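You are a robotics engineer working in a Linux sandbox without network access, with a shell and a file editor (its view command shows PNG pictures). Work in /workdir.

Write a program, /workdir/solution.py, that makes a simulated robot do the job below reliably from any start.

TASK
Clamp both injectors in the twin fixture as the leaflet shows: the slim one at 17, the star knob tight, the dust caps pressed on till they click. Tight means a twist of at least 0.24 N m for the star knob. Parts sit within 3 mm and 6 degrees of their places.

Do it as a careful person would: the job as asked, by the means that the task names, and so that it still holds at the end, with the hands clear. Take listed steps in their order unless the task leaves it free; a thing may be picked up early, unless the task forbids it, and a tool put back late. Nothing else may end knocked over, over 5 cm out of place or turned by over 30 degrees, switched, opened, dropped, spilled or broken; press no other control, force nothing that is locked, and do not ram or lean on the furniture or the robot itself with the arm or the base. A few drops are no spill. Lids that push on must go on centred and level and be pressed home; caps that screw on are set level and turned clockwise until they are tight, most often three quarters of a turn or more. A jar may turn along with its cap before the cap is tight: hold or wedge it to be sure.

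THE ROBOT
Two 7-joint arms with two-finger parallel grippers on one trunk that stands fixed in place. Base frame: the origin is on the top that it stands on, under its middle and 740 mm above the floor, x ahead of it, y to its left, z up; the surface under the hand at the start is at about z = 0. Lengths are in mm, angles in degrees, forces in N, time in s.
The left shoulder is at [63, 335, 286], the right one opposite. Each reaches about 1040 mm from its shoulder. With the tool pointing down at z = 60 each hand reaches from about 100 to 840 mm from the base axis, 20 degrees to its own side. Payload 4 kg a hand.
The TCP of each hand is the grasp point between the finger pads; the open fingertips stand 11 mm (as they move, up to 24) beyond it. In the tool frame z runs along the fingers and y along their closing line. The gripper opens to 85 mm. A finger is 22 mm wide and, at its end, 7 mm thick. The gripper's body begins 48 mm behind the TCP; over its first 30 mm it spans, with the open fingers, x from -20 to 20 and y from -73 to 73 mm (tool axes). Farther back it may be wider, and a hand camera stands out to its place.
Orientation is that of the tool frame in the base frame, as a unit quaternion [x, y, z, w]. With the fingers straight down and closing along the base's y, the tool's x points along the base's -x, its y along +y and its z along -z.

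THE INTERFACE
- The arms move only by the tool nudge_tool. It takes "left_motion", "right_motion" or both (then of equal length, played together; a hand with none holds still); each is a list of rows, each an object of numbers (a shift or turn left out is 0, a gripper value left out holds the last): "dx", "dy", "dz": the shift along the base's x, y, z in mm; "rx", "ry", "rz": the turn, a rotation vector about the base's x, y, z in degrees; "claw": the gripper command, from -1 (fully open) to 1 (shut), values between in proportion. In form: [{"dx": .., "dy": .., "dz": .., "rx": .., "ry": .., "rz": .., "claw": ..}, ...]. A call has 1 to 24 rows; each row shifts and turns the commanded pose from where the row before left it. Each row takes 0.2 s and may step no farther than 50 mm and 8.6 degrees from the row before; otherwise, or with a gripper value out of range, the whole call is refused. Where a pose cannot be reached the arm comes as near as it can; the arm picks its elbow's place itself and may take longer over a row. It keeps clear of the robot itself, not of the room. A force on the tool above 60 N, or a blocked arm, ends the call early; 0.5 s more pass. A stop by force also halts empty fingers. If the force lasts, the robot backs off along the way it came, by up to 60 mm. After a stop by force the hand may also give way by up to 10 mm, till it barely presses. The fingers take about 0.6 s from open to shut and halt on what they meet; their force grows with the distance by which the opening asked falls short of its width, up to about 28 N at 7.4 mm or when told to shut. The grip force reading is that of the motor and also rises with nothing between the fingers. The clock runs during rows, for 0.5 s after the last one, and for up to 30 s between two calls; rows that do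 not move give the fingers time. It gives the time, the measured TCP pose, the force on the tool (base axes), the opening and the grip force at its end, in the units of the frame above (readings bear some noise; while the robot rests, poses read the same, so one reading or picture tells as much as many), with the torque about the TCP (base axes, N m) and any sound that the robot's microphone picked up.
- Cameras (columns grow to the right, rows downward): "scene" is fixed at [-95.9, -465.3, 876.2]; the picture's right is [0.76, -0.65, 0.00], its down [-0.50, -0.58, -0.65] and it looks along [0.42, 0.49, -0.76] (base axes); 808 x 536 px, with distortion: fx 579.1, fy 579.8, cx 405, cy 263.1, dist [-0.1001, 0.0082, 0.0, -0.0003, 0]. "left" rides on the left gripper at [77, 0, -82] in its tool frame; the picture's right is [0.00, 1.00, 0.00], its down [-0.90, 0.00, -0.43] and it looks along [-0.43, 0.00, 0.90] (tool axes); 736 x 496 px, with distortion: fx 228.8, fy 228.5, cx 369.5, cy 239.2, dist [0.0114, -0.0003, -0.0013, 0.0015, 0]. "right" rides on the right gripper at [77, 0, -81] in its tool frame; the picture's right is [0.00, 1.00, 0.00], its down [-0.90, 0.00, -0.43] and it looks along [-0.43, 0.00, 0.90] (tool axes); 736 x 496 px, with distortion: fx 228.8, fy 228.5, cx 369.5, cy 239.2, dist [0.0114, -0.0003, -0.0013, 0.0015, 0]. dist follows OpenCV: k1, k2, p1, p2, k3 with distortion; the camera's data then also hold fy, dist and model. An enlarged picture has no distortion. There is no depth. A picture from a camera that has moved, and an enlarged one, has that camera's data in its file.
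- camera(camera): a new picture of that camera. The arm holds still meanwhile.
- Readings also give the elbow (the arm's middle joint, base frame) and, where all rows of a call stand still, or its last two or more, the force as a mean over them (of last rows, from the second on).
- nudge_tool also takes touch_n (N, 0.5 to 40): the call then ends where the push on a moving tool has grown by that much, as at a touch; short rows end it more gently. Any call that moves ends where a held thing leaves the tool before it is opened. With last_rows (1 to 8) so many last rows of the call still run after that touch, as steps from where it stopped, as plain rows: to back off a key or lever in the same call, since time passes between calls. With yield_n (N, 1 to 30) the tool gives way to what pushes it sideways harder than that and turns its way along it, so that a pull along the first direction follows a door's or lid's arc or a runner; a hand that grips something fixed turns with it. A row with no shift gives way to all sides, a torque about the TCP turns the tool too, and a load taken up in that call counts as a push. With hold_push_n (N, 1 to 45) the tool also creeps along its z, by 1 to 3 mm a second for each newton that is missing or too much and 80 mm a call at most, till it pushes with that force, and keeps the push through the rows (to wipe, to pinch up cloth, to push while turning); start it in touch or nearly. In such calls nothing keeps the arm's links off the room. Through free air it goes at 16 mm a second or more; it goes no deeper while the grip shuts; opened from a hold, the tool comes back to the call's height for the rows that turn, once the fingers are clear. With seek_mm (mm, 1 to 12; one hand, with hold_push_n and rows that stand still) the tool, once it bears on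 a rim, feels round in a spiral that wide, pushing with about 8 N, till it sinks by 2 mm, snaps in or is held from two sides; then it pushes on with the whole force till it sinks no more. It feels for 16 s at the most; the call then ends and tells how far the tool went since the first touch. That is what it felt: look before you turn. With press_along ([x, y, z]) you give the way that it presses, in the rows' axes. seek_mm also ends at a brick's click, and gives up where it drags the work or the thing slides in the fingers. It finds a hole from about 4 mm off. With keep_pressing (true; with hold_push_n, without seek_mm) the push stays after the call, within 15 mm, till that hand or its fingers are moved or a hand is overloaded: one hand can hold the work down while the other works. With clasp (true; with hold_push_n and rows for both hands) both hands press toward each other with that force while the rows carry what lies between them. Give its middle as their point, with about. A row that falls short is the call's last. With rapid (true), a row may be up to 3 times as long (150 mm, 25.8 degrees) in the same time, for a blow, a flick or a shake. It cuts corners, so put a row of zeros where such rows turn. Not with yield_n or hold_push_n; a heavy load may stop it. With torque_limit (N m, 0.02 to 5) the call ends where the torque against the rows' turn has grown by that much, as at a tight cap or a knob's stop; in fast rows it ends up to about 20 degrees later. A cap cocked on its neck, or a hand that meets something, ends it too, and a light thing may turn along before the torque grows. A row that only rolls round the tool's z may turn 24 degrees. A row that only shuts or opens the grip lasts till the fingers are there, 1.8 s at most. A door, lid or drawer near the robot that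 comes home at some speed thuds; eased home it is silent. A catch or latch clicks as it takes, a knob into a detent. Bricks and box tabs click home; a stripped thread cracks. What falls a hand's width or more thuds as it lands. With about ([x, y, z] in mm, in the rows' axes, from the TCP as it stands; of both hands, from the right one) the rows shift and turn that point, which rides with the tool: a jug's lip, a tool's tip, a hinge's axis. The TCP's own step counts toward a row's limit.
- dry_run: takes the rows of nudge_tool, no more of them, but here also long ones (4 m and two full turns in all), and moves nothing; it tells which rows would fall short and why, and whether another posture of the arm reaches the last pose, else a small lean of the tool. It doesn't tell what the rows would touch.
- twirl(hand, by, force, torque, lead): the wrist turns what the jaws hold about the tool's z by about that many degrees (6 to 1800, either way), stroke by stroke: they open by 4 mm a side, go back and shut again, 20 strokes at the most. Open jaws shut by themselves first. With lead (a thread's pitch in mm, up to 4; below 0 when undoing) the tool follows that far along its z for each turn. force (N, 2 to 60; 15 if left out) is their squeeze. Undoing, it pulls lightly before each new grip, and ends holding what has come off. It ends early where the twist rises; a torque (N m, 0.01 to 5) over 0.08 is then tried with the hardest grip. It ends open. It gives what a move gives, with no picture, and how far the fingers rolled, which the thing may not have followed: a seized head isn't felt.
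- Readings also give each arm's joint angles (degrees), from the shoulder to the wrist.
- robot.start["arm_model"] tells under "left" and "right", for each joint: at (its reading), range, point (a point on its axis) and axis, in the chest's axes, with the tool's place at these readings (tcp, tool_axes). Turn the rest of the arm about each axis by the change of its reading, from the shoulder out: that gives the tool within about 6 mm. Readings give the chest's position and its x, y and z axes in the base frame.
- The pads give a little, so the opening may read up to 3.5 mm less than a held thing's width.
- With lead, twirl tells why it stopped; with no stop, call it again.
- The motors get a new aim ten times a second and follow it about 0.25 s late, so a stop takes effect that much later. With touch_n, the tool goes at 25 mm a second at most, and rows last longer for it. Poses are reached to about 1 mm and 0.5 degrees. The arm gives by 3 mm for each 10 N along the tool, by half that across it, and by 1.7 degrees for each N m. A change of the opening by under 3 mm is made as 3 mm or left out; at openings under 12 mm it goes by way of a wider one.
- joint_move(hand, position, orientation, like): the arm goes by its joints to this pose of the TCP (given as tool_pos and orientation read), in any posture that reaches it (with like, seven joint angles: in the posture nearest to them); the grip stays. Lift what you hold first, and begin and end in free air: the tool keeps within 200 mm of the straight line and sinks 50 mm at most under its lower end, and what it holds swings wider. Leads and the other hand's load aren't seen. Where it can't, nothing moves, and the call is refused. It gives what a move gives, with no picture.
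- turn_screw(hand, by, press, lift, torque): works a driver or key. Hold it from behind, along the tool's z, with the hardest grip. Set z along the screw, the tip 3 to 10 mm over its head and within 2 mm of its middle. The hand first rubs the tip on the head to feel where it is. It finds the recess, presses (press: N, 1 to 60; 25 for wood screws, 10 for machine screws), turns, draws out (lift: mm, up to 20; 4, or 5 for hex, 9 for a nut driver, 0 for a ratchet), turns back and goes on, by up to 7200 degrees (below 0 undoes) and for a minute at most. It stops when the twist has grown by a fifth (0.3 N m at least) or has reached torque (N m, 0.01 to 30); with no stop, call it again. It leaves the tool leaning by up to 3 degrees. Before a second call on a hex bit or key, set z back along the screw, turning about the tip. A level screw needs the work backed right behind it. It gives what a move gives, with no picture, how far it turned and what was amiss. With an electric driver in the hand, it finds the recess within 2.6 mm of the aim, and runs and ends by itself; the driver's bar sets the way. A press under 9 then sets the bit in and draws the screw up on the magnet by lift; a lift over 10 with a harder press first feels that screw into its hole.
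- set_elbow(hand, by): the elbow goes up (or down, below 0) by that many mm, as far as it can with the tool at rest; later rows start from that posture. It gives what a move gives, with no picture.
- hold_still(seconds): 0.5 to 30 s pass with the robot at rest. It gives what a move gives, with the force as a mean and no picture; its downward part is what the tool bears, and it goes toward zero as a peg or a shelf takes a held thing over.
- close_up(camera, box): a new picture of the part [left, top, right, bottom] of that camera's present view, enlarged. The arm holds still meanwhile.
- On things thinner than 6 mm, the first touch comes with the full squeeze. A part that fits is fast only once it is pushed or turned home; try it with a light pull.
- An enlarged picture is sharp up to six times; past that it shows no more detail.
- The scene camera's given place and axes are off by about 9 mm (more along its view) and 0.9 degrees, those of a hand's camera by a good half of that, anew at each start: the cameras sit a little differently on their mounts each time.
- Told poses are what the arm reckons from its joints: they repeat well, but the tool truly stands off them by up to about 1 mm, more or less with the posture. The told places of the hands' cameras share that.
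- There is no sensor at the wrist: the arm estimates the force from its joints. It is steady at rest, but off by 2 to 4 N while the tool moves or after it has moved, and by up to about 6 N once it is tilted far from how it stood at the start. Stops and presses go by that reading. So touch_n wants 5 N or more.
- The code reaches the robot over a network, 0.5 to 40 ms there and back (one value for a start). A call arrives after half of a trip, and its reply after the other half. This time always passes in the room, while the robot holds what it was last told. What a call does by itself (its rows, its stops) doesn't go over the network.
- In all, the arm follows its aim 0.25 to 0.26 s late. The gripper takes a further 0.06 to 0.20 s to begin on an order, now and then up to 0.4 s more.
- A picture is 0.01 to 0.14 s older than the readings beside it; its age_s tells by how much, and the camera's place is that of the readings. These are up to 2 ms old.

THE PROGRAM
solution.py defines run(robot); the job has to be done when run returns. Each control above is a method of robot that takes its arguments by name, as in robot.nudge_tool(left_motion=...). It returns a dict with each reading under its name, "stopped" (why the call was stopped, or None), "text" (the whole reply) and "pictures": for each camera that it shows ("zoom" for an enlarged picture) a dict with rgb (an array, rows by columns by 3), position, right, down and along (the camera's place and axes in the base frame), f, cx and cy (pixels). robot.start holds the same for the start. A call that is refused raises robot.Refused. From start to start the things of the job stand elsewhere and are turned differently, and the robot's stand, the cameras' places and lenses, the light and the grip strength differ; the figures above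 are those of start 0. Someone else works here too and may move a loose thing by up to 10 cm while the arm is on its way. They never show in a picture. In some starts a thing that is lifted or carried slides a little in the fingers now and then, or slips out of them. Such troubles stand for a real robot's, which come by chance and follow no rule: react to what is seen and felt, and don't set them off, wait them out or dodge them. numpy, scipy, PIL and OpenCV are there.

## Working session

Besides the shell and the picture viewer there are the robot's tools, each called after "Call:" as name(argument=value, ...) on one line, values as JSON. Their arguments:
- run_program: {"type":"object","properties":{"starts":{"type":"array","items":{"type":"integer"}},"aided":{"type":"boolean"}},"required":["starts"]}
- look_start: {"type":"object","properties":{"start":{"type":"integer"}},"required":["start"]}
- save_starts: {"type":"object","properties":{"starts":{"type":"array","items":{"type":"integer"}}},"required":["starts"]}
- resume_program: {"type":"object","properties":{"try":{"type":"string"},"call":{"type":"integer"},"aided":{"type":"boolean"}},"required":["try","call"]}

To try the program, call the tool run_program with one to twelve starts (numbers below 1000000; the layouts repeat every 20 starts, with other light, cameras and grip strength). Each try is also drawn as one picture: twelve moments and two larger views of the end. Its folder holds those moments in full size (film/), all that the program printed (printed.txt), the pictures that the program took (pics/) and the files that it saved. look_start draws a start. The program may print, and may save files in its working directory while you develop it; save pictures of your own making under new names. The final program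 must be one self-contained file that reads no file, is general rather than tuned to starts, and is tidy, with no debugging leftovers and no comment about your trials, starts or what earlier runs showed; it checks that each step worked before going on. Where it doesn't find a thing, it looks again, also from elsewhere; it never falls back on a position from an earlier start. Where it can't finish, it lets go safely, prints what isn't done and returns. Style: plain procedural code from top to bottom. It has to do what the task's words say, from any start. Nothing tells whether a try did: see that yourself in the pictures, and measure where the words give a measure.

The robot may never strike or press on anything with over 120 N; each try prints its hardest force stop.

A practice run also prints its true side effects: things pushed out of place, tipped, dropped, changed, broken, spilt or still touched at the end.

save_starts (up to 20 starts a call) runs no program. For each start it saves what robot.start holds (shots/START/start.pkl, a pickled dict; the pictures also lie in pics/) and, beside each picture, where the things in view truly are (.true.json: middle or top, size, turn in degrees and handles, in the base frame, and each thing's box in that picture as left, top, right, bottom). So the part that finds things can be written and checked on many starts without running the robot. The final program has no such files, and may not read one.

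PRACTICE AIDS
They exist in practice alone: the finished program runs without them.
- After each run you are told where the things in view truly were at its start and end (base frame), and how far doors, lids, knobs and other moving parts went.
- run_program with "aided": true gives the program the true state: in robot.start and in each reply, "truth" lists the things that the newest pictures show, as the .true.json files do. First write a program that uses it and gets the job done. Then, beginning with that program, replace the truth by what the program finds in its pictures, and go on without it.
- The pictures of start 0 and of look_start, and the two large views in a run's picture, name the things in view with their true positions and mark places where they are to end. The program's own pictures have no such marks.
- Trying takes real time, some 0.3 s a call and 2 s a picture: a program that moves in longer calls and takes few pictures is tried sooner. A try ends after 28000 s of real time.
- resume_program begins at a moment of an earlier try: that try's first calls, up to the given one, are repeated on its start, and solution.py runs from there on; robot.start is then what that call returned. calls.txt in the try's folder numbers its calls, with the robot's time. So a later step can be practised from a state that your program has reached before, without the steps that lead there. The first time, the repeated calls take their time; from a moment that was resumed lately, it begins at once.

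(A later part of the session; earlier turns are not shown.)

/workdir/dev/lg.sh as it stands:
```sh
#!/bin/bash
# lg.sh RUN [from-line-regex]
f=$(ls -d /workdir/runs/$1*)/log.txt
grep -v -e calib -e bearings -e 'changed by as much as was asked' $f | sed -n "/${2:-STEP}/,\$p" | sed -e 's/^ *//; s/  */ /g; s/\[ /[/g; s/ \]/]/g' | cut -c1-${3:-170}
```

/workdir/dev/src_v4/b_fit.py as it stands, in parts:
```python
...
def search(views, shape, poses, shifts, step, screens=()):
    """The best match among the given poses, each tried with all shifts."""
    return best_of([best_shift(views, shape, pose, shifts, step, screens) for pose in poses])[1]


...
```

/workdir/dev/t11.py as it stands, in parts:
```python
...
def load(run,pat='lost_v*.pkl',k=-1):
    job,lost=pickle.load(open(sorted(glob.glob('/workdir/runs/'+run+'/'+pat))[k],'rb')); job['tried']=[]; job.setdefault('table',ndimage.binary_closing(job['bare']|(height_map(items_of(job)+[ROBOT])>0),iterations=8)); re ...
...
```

```bash
cd /workdir; cat dev/vf.py | head -30; python3 - <<'E'
import pickle,numpy as np
from scipy.spatial.transform import Rotation as R
for n in range(71,77):
    v=pickle.load(open('/workdir/runs/026_start107/v%03d.pkl'%n,'rb')); print(n,v['by'],v['tool'][0],v['tool'][1][:,2].round(3),v['width'],v['rgb'].shape)
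E
python3 dev/vf.py 026_start107 72 73 74 75
```

```text
# usage: vf.py RUN n1 n2 ...  -> overlays of the logged fits on those views
exec(open('/workdir/dev/vt.py').read())
d=glob.glob('/workdir/runs/'+sys.argv[1]+'*')[0]
fits=pickle.load(open(d+'/fits.pkl','rb')); ims=[]
for n in map(int,sys.argv[2:]):
    v=lv(d,n); F=list({f[1]:f for f in fits if f[0]==n}.values())
    im=v['rgb'][:,:,::-1].copy()
    for f in F:
        e=outline(v,SHAPES[f[2]],f[3],[(SHAPES[a],b) for a,b in f[5] if a])
        if len(e):
            for p in project(v,to_world(f[3],e[:,:3])): cv2.circle(im,(int(p[0]*16),int(p[1]*16)),14,(0,255,0) if f[1]!='measure_target' else (255,0,255),-1,cv2.LINE_AA,4)
    cv2.putText(im,'v%d %s'%(n,[(f[2],f[4][0]) for f in F]),(4,16),0,.5,(255,0,0),1)
    ims.append(im)
sheet(ims,min(2,len(ims)))
71 measure_resting [ 300.  -194.4   96.5] [ 0.001  0.001 -1.   ] 51.5 (499, 736, 3)
72 measure_resting [ 298.7 -193.5   34.9] [ 0.001  0.001 -1.   ] 51.5 (499, 736, 3)
73 line_up [334.9  95.  215.2] [-0.002  0.001 -1.   ] 34.4 (499, 736, 3)
74 is_seated [309.8 108.9 214.8] [ 0.009  0.041 -0.999] 44.0 (499, 736, 3)
75 measure_resting [309.7  51.7 294. ] [-0.002 -0.001 -1.   ] 84.9 (499, 736, 3)
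76 measure_resting [336.2  96.4 241.7] [-0.002  0.001 -1.   ] 50.8 (499, 736, 3)
```

View /workdir/pics/m1.png

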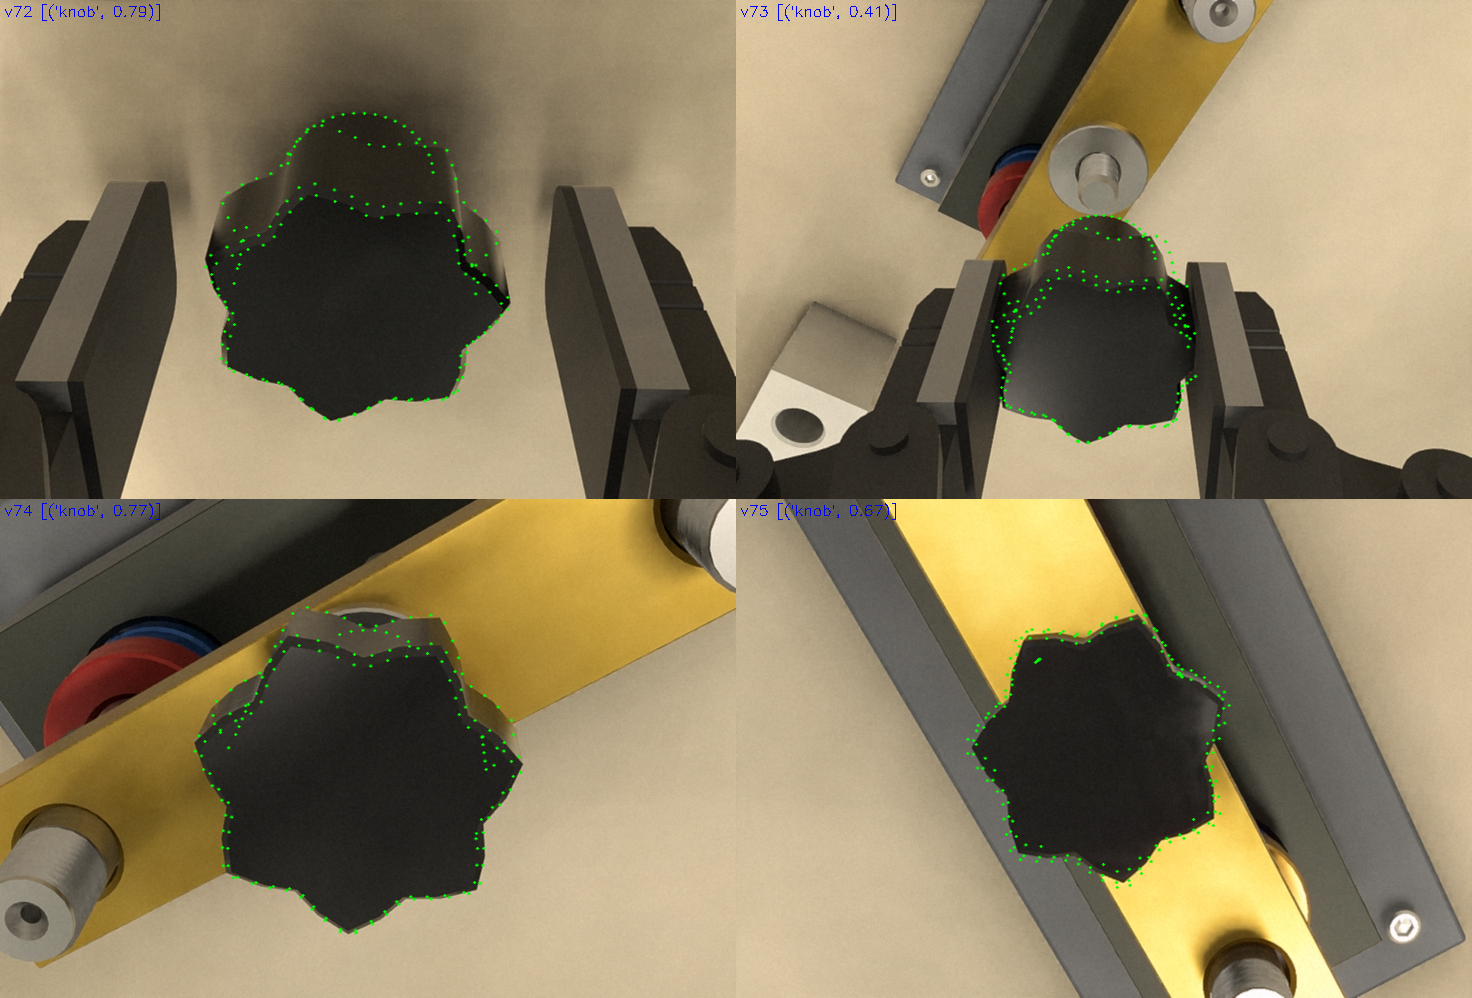

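```bash
cd /workdir; for s in 107 110 111 112 113 114 115 117; do echo == $s; grep -E 'twirl|STEP knob' -A0 runs/026_start$s/log.txt | cut -c1-140; bash dev/lg.sh 026_start$s 'STEP knob' 200 | grep -E -m3 'plan|held|pick T'; done
```

```text
== 107
 614.7 c313 STEP knob 0.0 real 1066
--
 641.1 c332   <twirl fit_part ['fingers rolled: 720.0', 'strokes: 5']
 700.6 c333   <twirl fit_part ['fingers rolled: 720.0', 'strokes: 6']
 763.6 c334   <twirl fit_part ['fingers rolled: 450.0', 'strokes: 6', 'stopped: the grip shut on nothing']
 825.9 c335   <twirl fit_part ['fingers rolled: 0.0', 'strokes: 0', 'stopped: the jaws are shut, and hold nothing']
 828.2 c336   <twirl fit_part ['fingers rolled: 0.0', 'strokes: 0', 'stopped: the jaws are shut, and hold nothing']
 830.4 c337   <twirl fit_part ['fingers rolled: 0.0', 'strokes: 0', 'stopped: the jaws are shut, and hold nothing']
614.7 c314 plan ('right', 'cost', 17, 'pick', [275, 30, 36, 59, 0, 0], 'grip', [23, 16, 0, 0, False], 'end', [507, 57, 173, 63, 0, 0], None) cpu 0.5
631.6 c325 pick True w 34.4 41.0 [38, 26, 10, 138, -16, 17, -105]
635.1 c327 held v73 True (0.41, 162) slid [0.14 0.67 -0.33] rot [0.03 -0.18 -1.26] T- w 34.4
== 110
 509.4 c275 STEP knob 0.0 real 996
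--
 544.2 c294   <twirl fit_part ['fingers rolled: 720.0', 'strokes: 6']
 608.0 c295   <twirl fit_part ['fingers rolled: 720.0', 'strokes: 6']
 672.7 c296   <twirl fit_part ['fingers rolled: 720.0', 'strokes: 6']
 736.5 c297   <twirl fit_part ['fingers rolled: 27.0', 'strokes: 2', 'stopped: the twist at the wrist rose to the torque asked for']
520.0 c279 plan ('right', 'cost', 22, 'pick', [272, 17, 36, 62, 0, 0], 'grip', [23, 16, 0, 0, False], 'end', [426, 50, 172, 61, 0, 0], None) cpu 0.5
535.1 c288 pick True w 34.1 30.8 [12, 27, -6, 138, 11, 16, -129]
538.5 c290 held v64 True (0.67, 157) slid [-0.25 -0.22 0.2] rot [0.11 -0.38 -0.03] T- w 34.1
== 111
 558.9 c283 STEP knob 0.0 real 1022
--
 586.0 c302   <twirl fit_part ['fingers rolled: 720.0', 'strokes: 6']
 647.0 c303   <twirl fit_part ['fingers rolled: 720.0', 'strokes: 5']
 699.5 c304   <twirl fit_part ['fingers rolled: 720.0', 'strokes: 5']
 759.7 c305   <twirl fit_part ['fingers rolled: 26.0', 'strokes: 2', 'stopped: the twist at the wrist rose to the torque asked for']
558.9 c284 plan ('left', 'cost', 19, 'pick', [374, -68, 36, 99, 0, 0], 'grip', [23, 16, 0, 0, False], 'end', [306, -26, 173, 116, 0, 0], None) cpu 0.6
574.2 c293 pick True w 34.1 29.3 [72, 33, 5, 120, -6, 28, 88]
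577.7 c295 held v64 True (0.6, 159) slid [0.36 -0.19 0.05] rot [-0.09 -0.02 -0.2] T- w 34.1
== 112
 515.4 c275 STEP knob 0.0 real 1010
--
 558.1 c298   <twirl fit_part ['fingers rolled: 720.0', 'strokes: 5']
 608.4 c299   <twirl fit_part ['fingers rolled: 720.0', 'strokes: 5']
 668.2 c300   <twirl fit_part ['fingers rolled: 720.0', 'strokes: 5']
 729.2 c301   <twirl fit_part ['fingers rolled: 37.0', 'strokes: 2', 'stopped: the twist at the wrist rose to the torque asked for']
523.1 c278 plan ('left', 'cost', 25, 'pick', [561, -76, 36, 83, 0, 0], 'grip', [23, 16, 0, 0, False], 'end', [434, -51, 172, 140, 0, 0], None) cpu 0.7
545.2 c289 pick True w 34.1 37.2 [59, 54, -33, 79, 32, 56, 73]
549.2 c291 held v64 True (0.69, 156) slid [0.23 0.47 0.07] rot [-0. -0.31 0.02] T- w 34.1
== 113
 611.5 c296 STEP knob 0.0 real 1069
--
 636.7 c314   <twirl fit_part ['fingers rolled: 720.0', 'strokes: 5']
 687.6 c315   <twirl fit_part ['fingers rolled: 720.0', 'strokes: 5']
 747.5 c316   <twirl fit_part ['fingers rolled: 720.0', 'strokes: 5']
 807.6 c317   <twirl fit_part ['fingers rolled: 27.0', 'strokes: 2', 'stopped: the twist at the wrist rose to the torque asked for']
611.5 c297 plan ('left', 'cost', 17, 'pick', [390, -65, 36, 102, 0, 0], 'grip', [23, 16, 0, 0, False], 'end', [331, -34, 172, 124, 0, 0], None) cpu 0.6
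628.2 c308 pick True w 33.9 22.6 [43, 39, -32, 116, 36, 35, 45]
631.6 c310 held v69 True (0.7, 153) slid [0.16 0.37 0.31] rot [-0.05 -0.3 0.16] T- w 33.9
== 114
 621.3 c302 STEP knob 0.0 real 1021
--
 651.5 c322   <twirl fit_part ['fingers rolled: 720.0', 'strokes: 5']
 701.6 c323   <twirl fit_part ['fingers rolled: 720.0', 'strokes: 5']
 761.5 c324   <twirl fit_part ['fingers rolled: 720.0', 'strokes: 5']
 822.6 c325   <twirl fit_part ['fingers rolled: 27.0', 'strokes: 2', 'stopped: the twist at the wrist rose to the torque asked for']
621.3 c303 plan ('left', 'cost', 22, 'pick', [617, -61, 36, 78, 0, 0], 'grip', [23, 16, 0, 0, False], 'end', [394, -46, 173, 136, 0, 0], None) cpu 0.6
638.8 c313 pick True w 34.5 29.8 [46, 60, -33, 64, 32, 64, 83]
642.9 c315 held v67 True (0.61, 158) slid [-0.48 0. 5.29] rot [0.15 -0.28 -0.4] T- w 34.5
== 115
 686.9 c324 STEP knob 0.0 real 1073
--
 711.1 c339   <twirl fit_part ['fingers rolled: 720.0', 'strokes: 5']
 761.2 c340   <twirl fit_part ['fingers rolled: 720.0', 'strokes: 5']
 821.1 c341   <twirl fit_part ['fingers rolled: 720.0', 'strokes: 5']
 882.6 c342   <twirl fit_part ['fingers rolled: 42.0', 'strokes: 3', 'stopped: the twist at the wrist rose to the torque asked for']
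686.9 c325 plan ('left', 'cost', 18, 'pick', [563, -74, 36, 87, 0, 0], 'grip', [23, 16, 0, 0, False], 'end', [293, -53, 172, 143, 0, 0], None) cpu 0.6
701.6 c333 pick True w 34.1 38.7 [50, 60, -49, 79, 47, 62, 61]
705.8 c335 held v73 True (0.64, 157) slid [0.39 -0.14 0.01] rot [0.04 -0.15 0.12] T- w 34.1
== 117
 578.0 c282 STEP knob 0.0 real 988
--
 607.8 c303   <twirl fit_part ['fingers rolled: 720.0', 'strokes: 5']
 658.5 c304   <twirl fit_part ['fingers rolled: 720.0', 'strokes: 5']
 719.5 c305   <twirl fit_part ['fingers rolled: 720.0', 'strokes: 5']
 779.8 c306   <twirl fit_part ['fingers rolled: 27.0', 'strokes: 2', 'stopped: the twist at the wrist rose to the torque asked for']
578.0 c283 plan ('left', 'cost', 19, 'pick', [588, -56, 36, 96, 0, 0], 'grip', [23, 16, 0, 0, False], 'end', [363, -40, 172, 130, 0, 0], None) cpu 0.5
595.5 c294 pick True w 34.0 25.1 [36, 60, -42, 72, 41, 63, 58]
599.0 c296 held v64 True (0.62, 160) slid [-0.12 0.39 0.28] rot [0.24 -0.17 -0.18] T- w 34.0
```

```bash
cd /workdir; python3 - <<'E'
import pickle,numpy as np,glob,re
for d in sorted(glob.glob('/workdir/runs/02[2346]_*'))+sorted(glob.glob('/workdir/runs/018_*')):
    try: L=open(d+'/log.txt').read()
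    except: continue
    i=L.find('STEP knob')
    if i<0: continue
    L=L[i:]; j=L.find('<twirl')
    if j<0: continue
    h=re.findall(r'held v(\d+) \w+ \(([\d.]+)',L[:j])[-1]; s=re.search(r'seated v(\d+)',L[j:])
    if not s: continue
    a,b=[pickle.load(open(d+'/v%03d.pkl'%int(n),'rb')) for n in (h[0],s[1])]
    print(d[-12:],a['hand'],'held',h[1],'drift',(b['tool'][0]-a['tool'][0])[:2].round(1),'z',b['tool'][0][2]-50,'axis',np.degrees(b['tool'][1][:2,2]).round(1),re.findall(r'strokes: (\d+)',L)[:5])
E
```

```text
/022_start66 left held 0.66 drift [-0.4 -0.4] z 172.7 axis [-0.3  0. ] ['5', '5', '5', '2']
/022_start67 right held 0.67 drift [-1.7  0.3] z 173.7 axis [-0.4 -0.8] ['5', '5', '6', '2']
/022_start68 left held 0.67 drift [ 0.2 -0.5] z 172.1 axis [-0.4 -0.4] ['5', '5', '5', '2']
/022_start69 right held 0.72 drift [ 0.3 -0.2] z 175.1 axis [0.6 1. ] ['5', '5', '6', '2']
/022_start70 left held 0.64 drift [-1.3  1.1] z 173.0 axis [0.4 0.3] ['5', '5', '5', '2']
/023_start71 right held 0.65 drift [ 0.7 -0.2] z 177.0 axis [-0.7  0.5] ['5', '5', '5', '2']
/023_start73 right held 0.69 drift [-0.6  0.2] z 172.3 axis [-0.3  1.3] ['5', '5', '5', '2']
/023_start74 left held 0.6 drift [-0.4 -1.2] z 175.2 axis [-0.6  0.4] ['5', '5', '5', '2']
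/023_start76 left held 0.67 drift [-0.1 -0.8] z 175.5 axis [-0.3  0.6] ['5', '5', '5', '3']
/023_start78 right held 0.65 drift [-1.1  0.6] z 172.9 axis [-0.1  1.1] ['6', '6', '6', '2']
/024_start79 right held 0.7 drift [0.  1.4] z 177.7 axis [-0.  -0.8] ['6', '6', '5', '2']
/024_start80 right held 0.62 drift [-0.2  0.7] z 171.7 axis [-0.5 -0.8] ['6', '6', '6', '2']
/024_start81 left held 0.68 drift [0.  0.1] z 172.6 axis [-0.2 -0.3] ['5', '5', '5', '2']
/024_start82 right held 0.68 drift [0.2 0.9] z 172.5 axis [0.9 0.2] ['6', '6', '8', '3']
/024_start83 right held 0.64 drift [ 0.3 -0.6] z 172.0 axis [ 0.4 -1.2] ['6', '6', '6', '2']
/024_start84 left held 0.63 drift [-0.8 -0.2] z 174.1 axis [0.5 0.4] ['5', '5', '5', '2']
/024_start85 left held 0.65 drift [-0.7  2.5] z 179.4 axis [0.1 0.4] ['5', '5', '5', '2']
/024_start86 left held 0.65 drift [-1.   0.1] z 173.4 axis [ 0.5 -0.2] ['5', '5', '5', '2']
026_start107 right held 0.41 drift [-25.1  13.9] z 164.8 axis [0.5 2.4] ['5', '6', '6', '0', '0']
026_start110 right held 0.67 drift [0.2 0.4] z 173.2 axis [-0.9 -1.1] ['6', '6', '6', '2']
026_start111 left held 0.6 drift [-0.3  0. ] z 173.3 axis [-0.5 -0.4] ['6', '5', '5', '2']
026_start112 left held 0.69 drift [-0.2  1.2] z 175.8 axis [ 0.3 -0.2] ['5', '5', '5', '2']
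026_start113 left held 0.7 drift [ 0.1 -0.4] z 174.1 axis [-0.1 -0.2] ['5', '5', '5', '2']
026_start114 left held 0.61 drift [-0.2 -0.2] z 179.2 axis [ 0.9 -0. ] ['5', '5', '5', '2']
026_start115 left held 0.64 drift [0.  0.1] z 172.9 axis [-1.   0.1] ['5', '5', '5', '3']
026_start117 left held 0.62 drift [-0.6 -1.3] z 172.7 axis [0.6 0.1] ['5', '5', '5', '2']
/018_start44 left held 0.67 drift [ 0.3 -1.6] z 171.9 axis [0.5 0.1] ['5', '5', '5', '2']
/018_start48 left held 0.67 drift [ 0.1 -0.8] z 172.7 axis [ 0.  -0.3] ['5', '5', '5', '2']
/018_start51 left held 0.65 drift [-0.4 -0.9] z 171.0 axis [0.2 0.4] ['6', '5', '5', '2']
```

```bash
cd /workdir; sed -n '329,337p' runs/026_start107/calls.txt; cat > solution.py <<'E'
import numpy as np
def show(r):
    print(r['clock'], r['right_tool_pos'], r['right_orientation'], r['right_joint angles'], r['right_elbow'], r['right_width'], r['right_contact_force'], r['right_moment'])
    print('   ', [l for l in r['text'].split('\n') if l.split(':')[0] in ('fingers rolled', 'strokes', 'stopped', 'heard') or 'reach' in l])
def run(robot):
    show(robot.start); print(robot.start['text'])
    for k in range(2):
        r = robot.twirl(hand='right', by=720, force=15, torque=0.4, lead=1.5); show(r)
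    print(r['text'])
E
```

```text
329 638.3 s nudge_tool
330 639.4 s nudge_tool
331 641.1 s nudge_tool
332 700.6 s twirl
333 763.6 s twirl
334 825.9 s twirl
335 828.2 s twirl
336 830.4 s twirl
337 832.6 s twirl
```

Call:
resume_program(try="026_start107", call=332)

```text
start 107: the program ran to its end; ended at 827 s after 2 calls; force stops 0; side effects: fx knob is still touched; picture: runs/027_start107/film.png
truly, at the start (base frame, mm): spray chamber middle [230.0, -12.0, 30.0], turned 10.0 degrees; nozzle seat ring middle [274.0, 394.0, 5.0], turned 37.0 degrees; narrow clamping sleeve middle [481.0, 133.0, 16.0], turned 12.0 degrees; slim injector middle [373.0, 393.0, 64.0], turned -92.0 degrees; spray chamber middle [393.0, 238.0, 30.0], turned 117.0 degrees; nozzle seat ring middle [169.0, 191.0, 5.0], turned -16.0 degrees; wide clamping sleeve middle [230.0, -102.0, 16.0], turned -79.0 degrees; thick injector middle [371.0, 326.0, 64.0], turned -92.0 degrees; clamp bridge middle [462.0, -161.0, 18.0], turned -73.0 degrees; clamp washer middle [468.0, 25.0, 14.0], turned -109.0 degrees; inlet dust cap middle [203.0, -206.0, 8.0], turned -150.0 degrees; inlet dust cap middle [345.0, -265.0, 8.0], turned -162.0 degrees; star knob middle [299.0, -195.0, 15.0], turned -50.0 degrees; clamp rest middle [462.0, -161.0, 7.0], turned -73.0 degrees; injector fixture leaflet middle [622.0, 77.0, 133.0], turned -91.0 degrees; injector rack middle [372.0, 358.0, 26.0], turned -92.0 degrees
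truly, at the end (base frame, mm): spray chamber middle [335.0, 147.0, 44.0], turned 137.0 degrees; nozzle seat ring middle [335.0, 43.0, 48.0], turned 116.0 degrees; narrow clamping sleeve middle [335.0, 147.0, 70.0], turned 71.0 degrees; slim injector middle [335.0, 146.0, 95.0], turned -90.0 degrees; spray chamber middle [335.0, 43.0, 44.0], turned -145.0 degrees; nozzle seat ring middle [335.0, 146.0, 48.0], turned 103.0 degrees; wide clamping sleeve middle [335.0, 43.0, 70.0], turned 10.0 degrees; thick injector middle [335.0, 43.0, 95.0], turned -89.0 degrees; clamp bridge middle [335.0, 95.0, 128.0], turned 90.0 degrees; clamp washer middle [335.0, 95.0, 135.0], turned -140.0 degrees; inlet dust cap middle [203.0, -206.0, 8.0], turned -150.0 degrees; inlet dust cap middle [345.0, -265.0, 8.0], turned -162.0 degrees; star knob middle [335.0, 95.0, 153.0], turned -63.0 degrees; washer perch middle [468.0, 25.0, 6.0], turned -109.0 degrees; injector rack middle [372.0, 358.0, 26.0], turned -92.0 degrees; injector fixture leaflet middle [622.0, 77.0, 133.0], turned -91.0 degrees
700.6 [335.4, 94.9, 178.5] [0.866, -0.5, -0.007, -0.006] [66.9, 33.1, 17.0, 86.6, -11.6, 61.4, -107.0] [155.9, -119.0, 637.1] 50.8 [0.1, 0.8, -1.2] [-0.08, 0.06, 0.0]
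    ['fingers rolled: 720.0', 'strokes: 5']
clock: 700.6
left_tool_pos: [110.9, 639.7, 349.4]
left_orientation: [0.82, 0.572, 0.001, -0.001]
left_contact_force: [0.7, -0.6, -2.2]
left_mean force: [0.74, -0.59, -2.16]
left_moment: [-0.02, 0.02, 0.07]
left_width: 22.9
left_grasp_force: 0.0
left_joint angles: [-61.2, -0.2, 19.7, 98.9, 0.1, 81.3, 11.1]
left_elbow: [55.1, 333.0, 707.2]
right_tool_pos: [335.4, 94.9, 178.5]
right_orientation: [0.866, -0.5, -0.007, -0.006]
right_contact_force: [0.1, 0.8, -1.2]
right_mean force: [0.09, 0.96, -1.15]
right_moment: [-0.08, 0.06, 0.0]
right_width: 50.8
right_grasp_force: 0.1
right_joint angles: [66.9, 33.1, 17.0, 86.6, -11.6, 61.4, -107.0]
right_elbow: [155.9, -119.0, 637.1]
chest position: [0.0, -0.2, 285.7]
chest axes: [[1.0, 0.0, 0.0], [0.0, 1.0, 0.0], [0.0, 0.0, 1.0]]
fingers rolled: 720.0
strokes: 5
763.1 [335.5, 94.9, 175.6] [0.868, -0.497, -0.009, -0.011] [71.8, 33.7, 25.0, 87.8, -16.9, 61.0, -102.1] [139.0, -108.1, 633.9] 50.8 [1.3, -1.8, -0.1] [0.29, 0.09, 0.0]
    ['fingers rolled: 720.0', 'strokes: 6']
826.8 [311.5, 111.5, 159.7] [0.967, -0.255, -0.001, -0.021] [100.8, 69.0, 99.0, 91.0, -70.9, 97.1, -36.5] [-0.9, 60.0, 431.1] 0.0 [-1.4, -0.9, -0.7] [0.48, 0.04, 0.03]
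    ['fingers rolled: 450.0', 'strokes: 6', 'stopped: the grip shut on nothing']
clock: 826.8
left_tool_pos: [110.9, 639.7, 349.4]
left_orientation: [0.82, 0.572, 0.001, -0.001]
left_contact_force: [1.1, 0.0, -2.5]
left_mean force: [1.06, -0.06, -2.49]
left_moment: [-0.14, 0.09, 0.04]
left_width: 22.9
left_grasp_force: 0.0
left_joint angles: [-61.2, -0.2, 19.8, 98.9, 0.1, 81.3, 11.1]
left_elbow: [55.1, 333.0, 707.2]
right_tool_pos: [311.5, 111.5, 159.7]
right_orientation: [0.967, -0.255, -0.001, -0.021]
right_contact_force: [-1.4, -0.9, -0.7]
right_mean force: [-1.15, -0.74, -0.71]
right_moment: [0.48, 0.04, 0.03]
right_width: 0.0
right_grasp_force: 31.3
right_joint angles: [100.8, 69.0, 99.0, 91.0, -70.9, 97.1, -36.5]
right_elbow: [-0.9, 60.0, 431.1]
chest position: [0.0, -0.2, 285.7]
chest axes: [[1.0, 0.0, 0.0], [0.0, 1.0, 0.0], [0.0, 0.0, 1.0]]
fingers rolled: 450.0
strokes: 6
stopped: the grip shut on nothing
```

```bash
cd /workdir; cat > solution.py <<'E'
import numpy as np
def show(r):
    print(r['clock'], r['right_tool_pos'], r['right_orientation'], r['right_joint angles'], r['right_elbow'], r['right_width'], [l for l in r['text'].split('\n') if l.split(':')[0] in ('fingers rolled', 'strokes', 'stopped', 'heard') or 'reach' in l])
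def run(robot):
    show(robot.start)
    r = robot.nudge_tool(right_motion=[{'claw': -0.2}]); show(r)
    for by, rz in ((100, 0), (150, 0), (300, 0), (360, 117), (360, 0), (360, 70), (360, 0), (360, 0)):
        if rz: r = robot.nudge_tool(right_motion=[{'rz': rz / 6}] * 6 + [{}]); show(r)
        r = robot.twirl(hand='right', by=by, force=15, torque=0.4, lead=1.5); show(r)
E
```

```text
(no output)
```

Call:
resume_program(try="026_start107", call=331)

```text
start 107: the program ran to its end; ended at 857 s after 11 calls; force stops 0; side effects: none; picture: runs/028_start107/film.png
truly, at the start (base frame, mm): spray chamber middle [230.0, -12.0, 30.0], turned 10.0 degrees; nozzle seat ring middle [274.0, 394.0, 5.0], turned 37.0 degrees; narrow clamping sleeve middle [481.0, 133.0, 16.0], turned 12.0 degrees; slim injector middle [373.0, 393.0, 64.0], turned -92.0 degrees; spray chamber middle [393.0, 238.0, 30.0], turned 117.0 degrees; nozzle seat ring middle [169.0, 191.0, 5.0], turned -16.0 degrees; wide clamping sleeve middle [230.0, -102.0, 16.0], turned -79.0 degrees; thick injector middle [371.0, 326.0, 64.0], turned -92.0 degrees; clamp bridge middle [462.0, -161.0, 18.0], turned -73.0 degrees; clamp washer middle [468.0, 25.0, 14.0], turned -109.0 degrees; inlet dust cap middle [203.0, -206.0, 8.0], turned -150.0 degrees; inlet dust cap middle [345.0, -265.0, 8.0], turned -162.0 degrees; star knob middle [299.0, -195.0, 15.0], turned -50.0 degrees; clamp rest middle [462.0, -161.0, 7.0], turned -73.0 degrees; injector fixture leaflet middle [622.0, 77.0, 133.0], turned -91.0 degrees; injector rack middle [372.0, 358.0, 26.0], turned -92.0 degrees
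truly, at the end (base frame, mm): spray chamber middle [335.0, 147.0, 44.0], turned 137.0 degrees; nozzle seat ring middle [335.0, 43.0, 48.0], turned 116.0 degrees; narrow clamping sleeve middle [335.0, 146.0, 70.0], turned 71.0 degrees; slim injector middle [335.0, 147.0, 95.0], turned -90.0 degrees; spray chamber middle [335.0, 43.0, 44.0], turned -145.0 degrees; nozzle seat ring middle [335.0, 147.0, 48.0], turned 102.0 degrees; wide clamping sleeve middle [335.0, 43.0, 70.0], turned 10.0 degrees; thick injector middle [335.0, 43.0, 95.0], turned -89.0 degrees; clamp bridge middle [335.0, 95.0, 128.0], turned 90.0 degrees; clamp washer middle [335.0, 95.0, 135.0], turned -140.0 degrees; inlet dust cap middle [203.0, -206.0, 8.0], turned -150.0 degrees; inlet dust cap middle [345.0, -265.0, 8.0], turned -162.0 degrees; star knob middle [335.0, 95.0, 152.0], turned -50.0 degrees; washer perch middle [468.0, 25.0, 6.0], turned -109.0 degrees; injector fixture leaflet middle [622.0, 77.0, 133.0], turned -91.0 degrees; injector rack middle [372.0, 358.0, 26.0], turned -92.0 degrees
641.1 [334.8, 96.1, 181.9] [0.866, -0.501, -0.001, 0.0] [61.9, 33.0, 8.0, 85.2, -5.1, 62.2, -112.9] [173.0, -129.9, 637.8] 34.4 []
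642.0 [334.8, 96.1, 181.9] [0.865, -0.501, -0.001, 0.0] [61.9, 33.0, 8.0, 85.2, -5.1, 62.2, -112.9] [173.0, -129.9, 637.8] 50.8 []
656.6 [334.9, 94.7, 181.4] [-0.642, 0.767, 0.002, 0.001] [68.3, 33.3, 18.6, 85.9, -11.6, 62.6, -147.3] [151.0, -115.9, 636.0] 49.9 ['fingers rolled: 100.0', 'strokes: 2']
674.1 [335.2, 95.6, 181.2] [-0.424, 0.906, 0.001, 0.003] [83.3, 37.7, 44.4, 86.6, -27.8, 66.7, -163.7] [98.1, -71.8, 615.9] 50.8 ['fingers rolled: 150.0', 'strokes: 2']
705.6 [334.7, 95.5, 180.7] [0.822, -0.569, 0.002, -0.005] [74.3, 34.2, 28.0, 86.6, -17.0, 62.9, -112.3] [129.9, -102.0, 632.0] 50.8 ['fingers rolled: 300.0', 'strokes: 3']
707.8 [334.7, 95.9, 180.4] [0.915, 0.404, -0.005, -0.005] [25.1, 47.4, -60.5, 83.5, 41.2, 73.4, -41.6] [341.1, -208.1, 575.1] 50.8 []
731.7 [335.2, 95.6, 178.6] [-0.403, 0.915, 0.003, -0.002] [77.7, 36.0, 34.9, 86.1, -22.2, 65.0, -170.9] [120.1, -87.0, 624.0] 50.8 ['fingers rolled: 360.0', 'strokes: 3']
763.8 [335.6, 95.8, 177.2] [-0.403, 0.915, 0.0, 0.001] [78.3, 36.1, 35.4, 86.4, -22.1, 64.5, -170.9] [117.0, -85.9, 624.0] 50.8 ['fingers rolled: 360.0', 'strokes: 3']
765.7 [335.6, 95.5, 177.8] [0.856, -0.517, 0.0, 0.001] [67.5, 33.7, 17.2, 85.7, -10.7, 62.3, -110.3] [154.9, -115.0, 635.1] 50.8 []
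798.1 [334.7, 96.4, 177.1] [0.854, -0.52, -0.004, -0.002] [68.6, 33.8, 19.3, 86.0, -12.5, 62.2, -109.2] [151.2, -112.0, 633.9] 51.5 ['fingers rolled: 360.0', 'strokes: 3']
830.5 [334.7, 95.8, 176.3] [0.855, -0.519, -0.002, -0.007] [68.7, 33.4, 19.0, 86.9, -12.1, 60.9, -109.3] [150.1, -115.1, 636.0] 51.5 ['fingers rolled: 360.0', 'strokes: 3']
857.4 [335.0, 94.9, 175.9] [0.97, -0.244, 0.0, -0.011] [62.0, 32.5, 8.4, 87.2, -5.8, 59.6, -80.3] [171.9, -131.9, 639.9] 51.1 ['fingers rolled: 197.0', 'strokes: 3', 'stopped: the twist at the wrist rose to the torque asked for']
```

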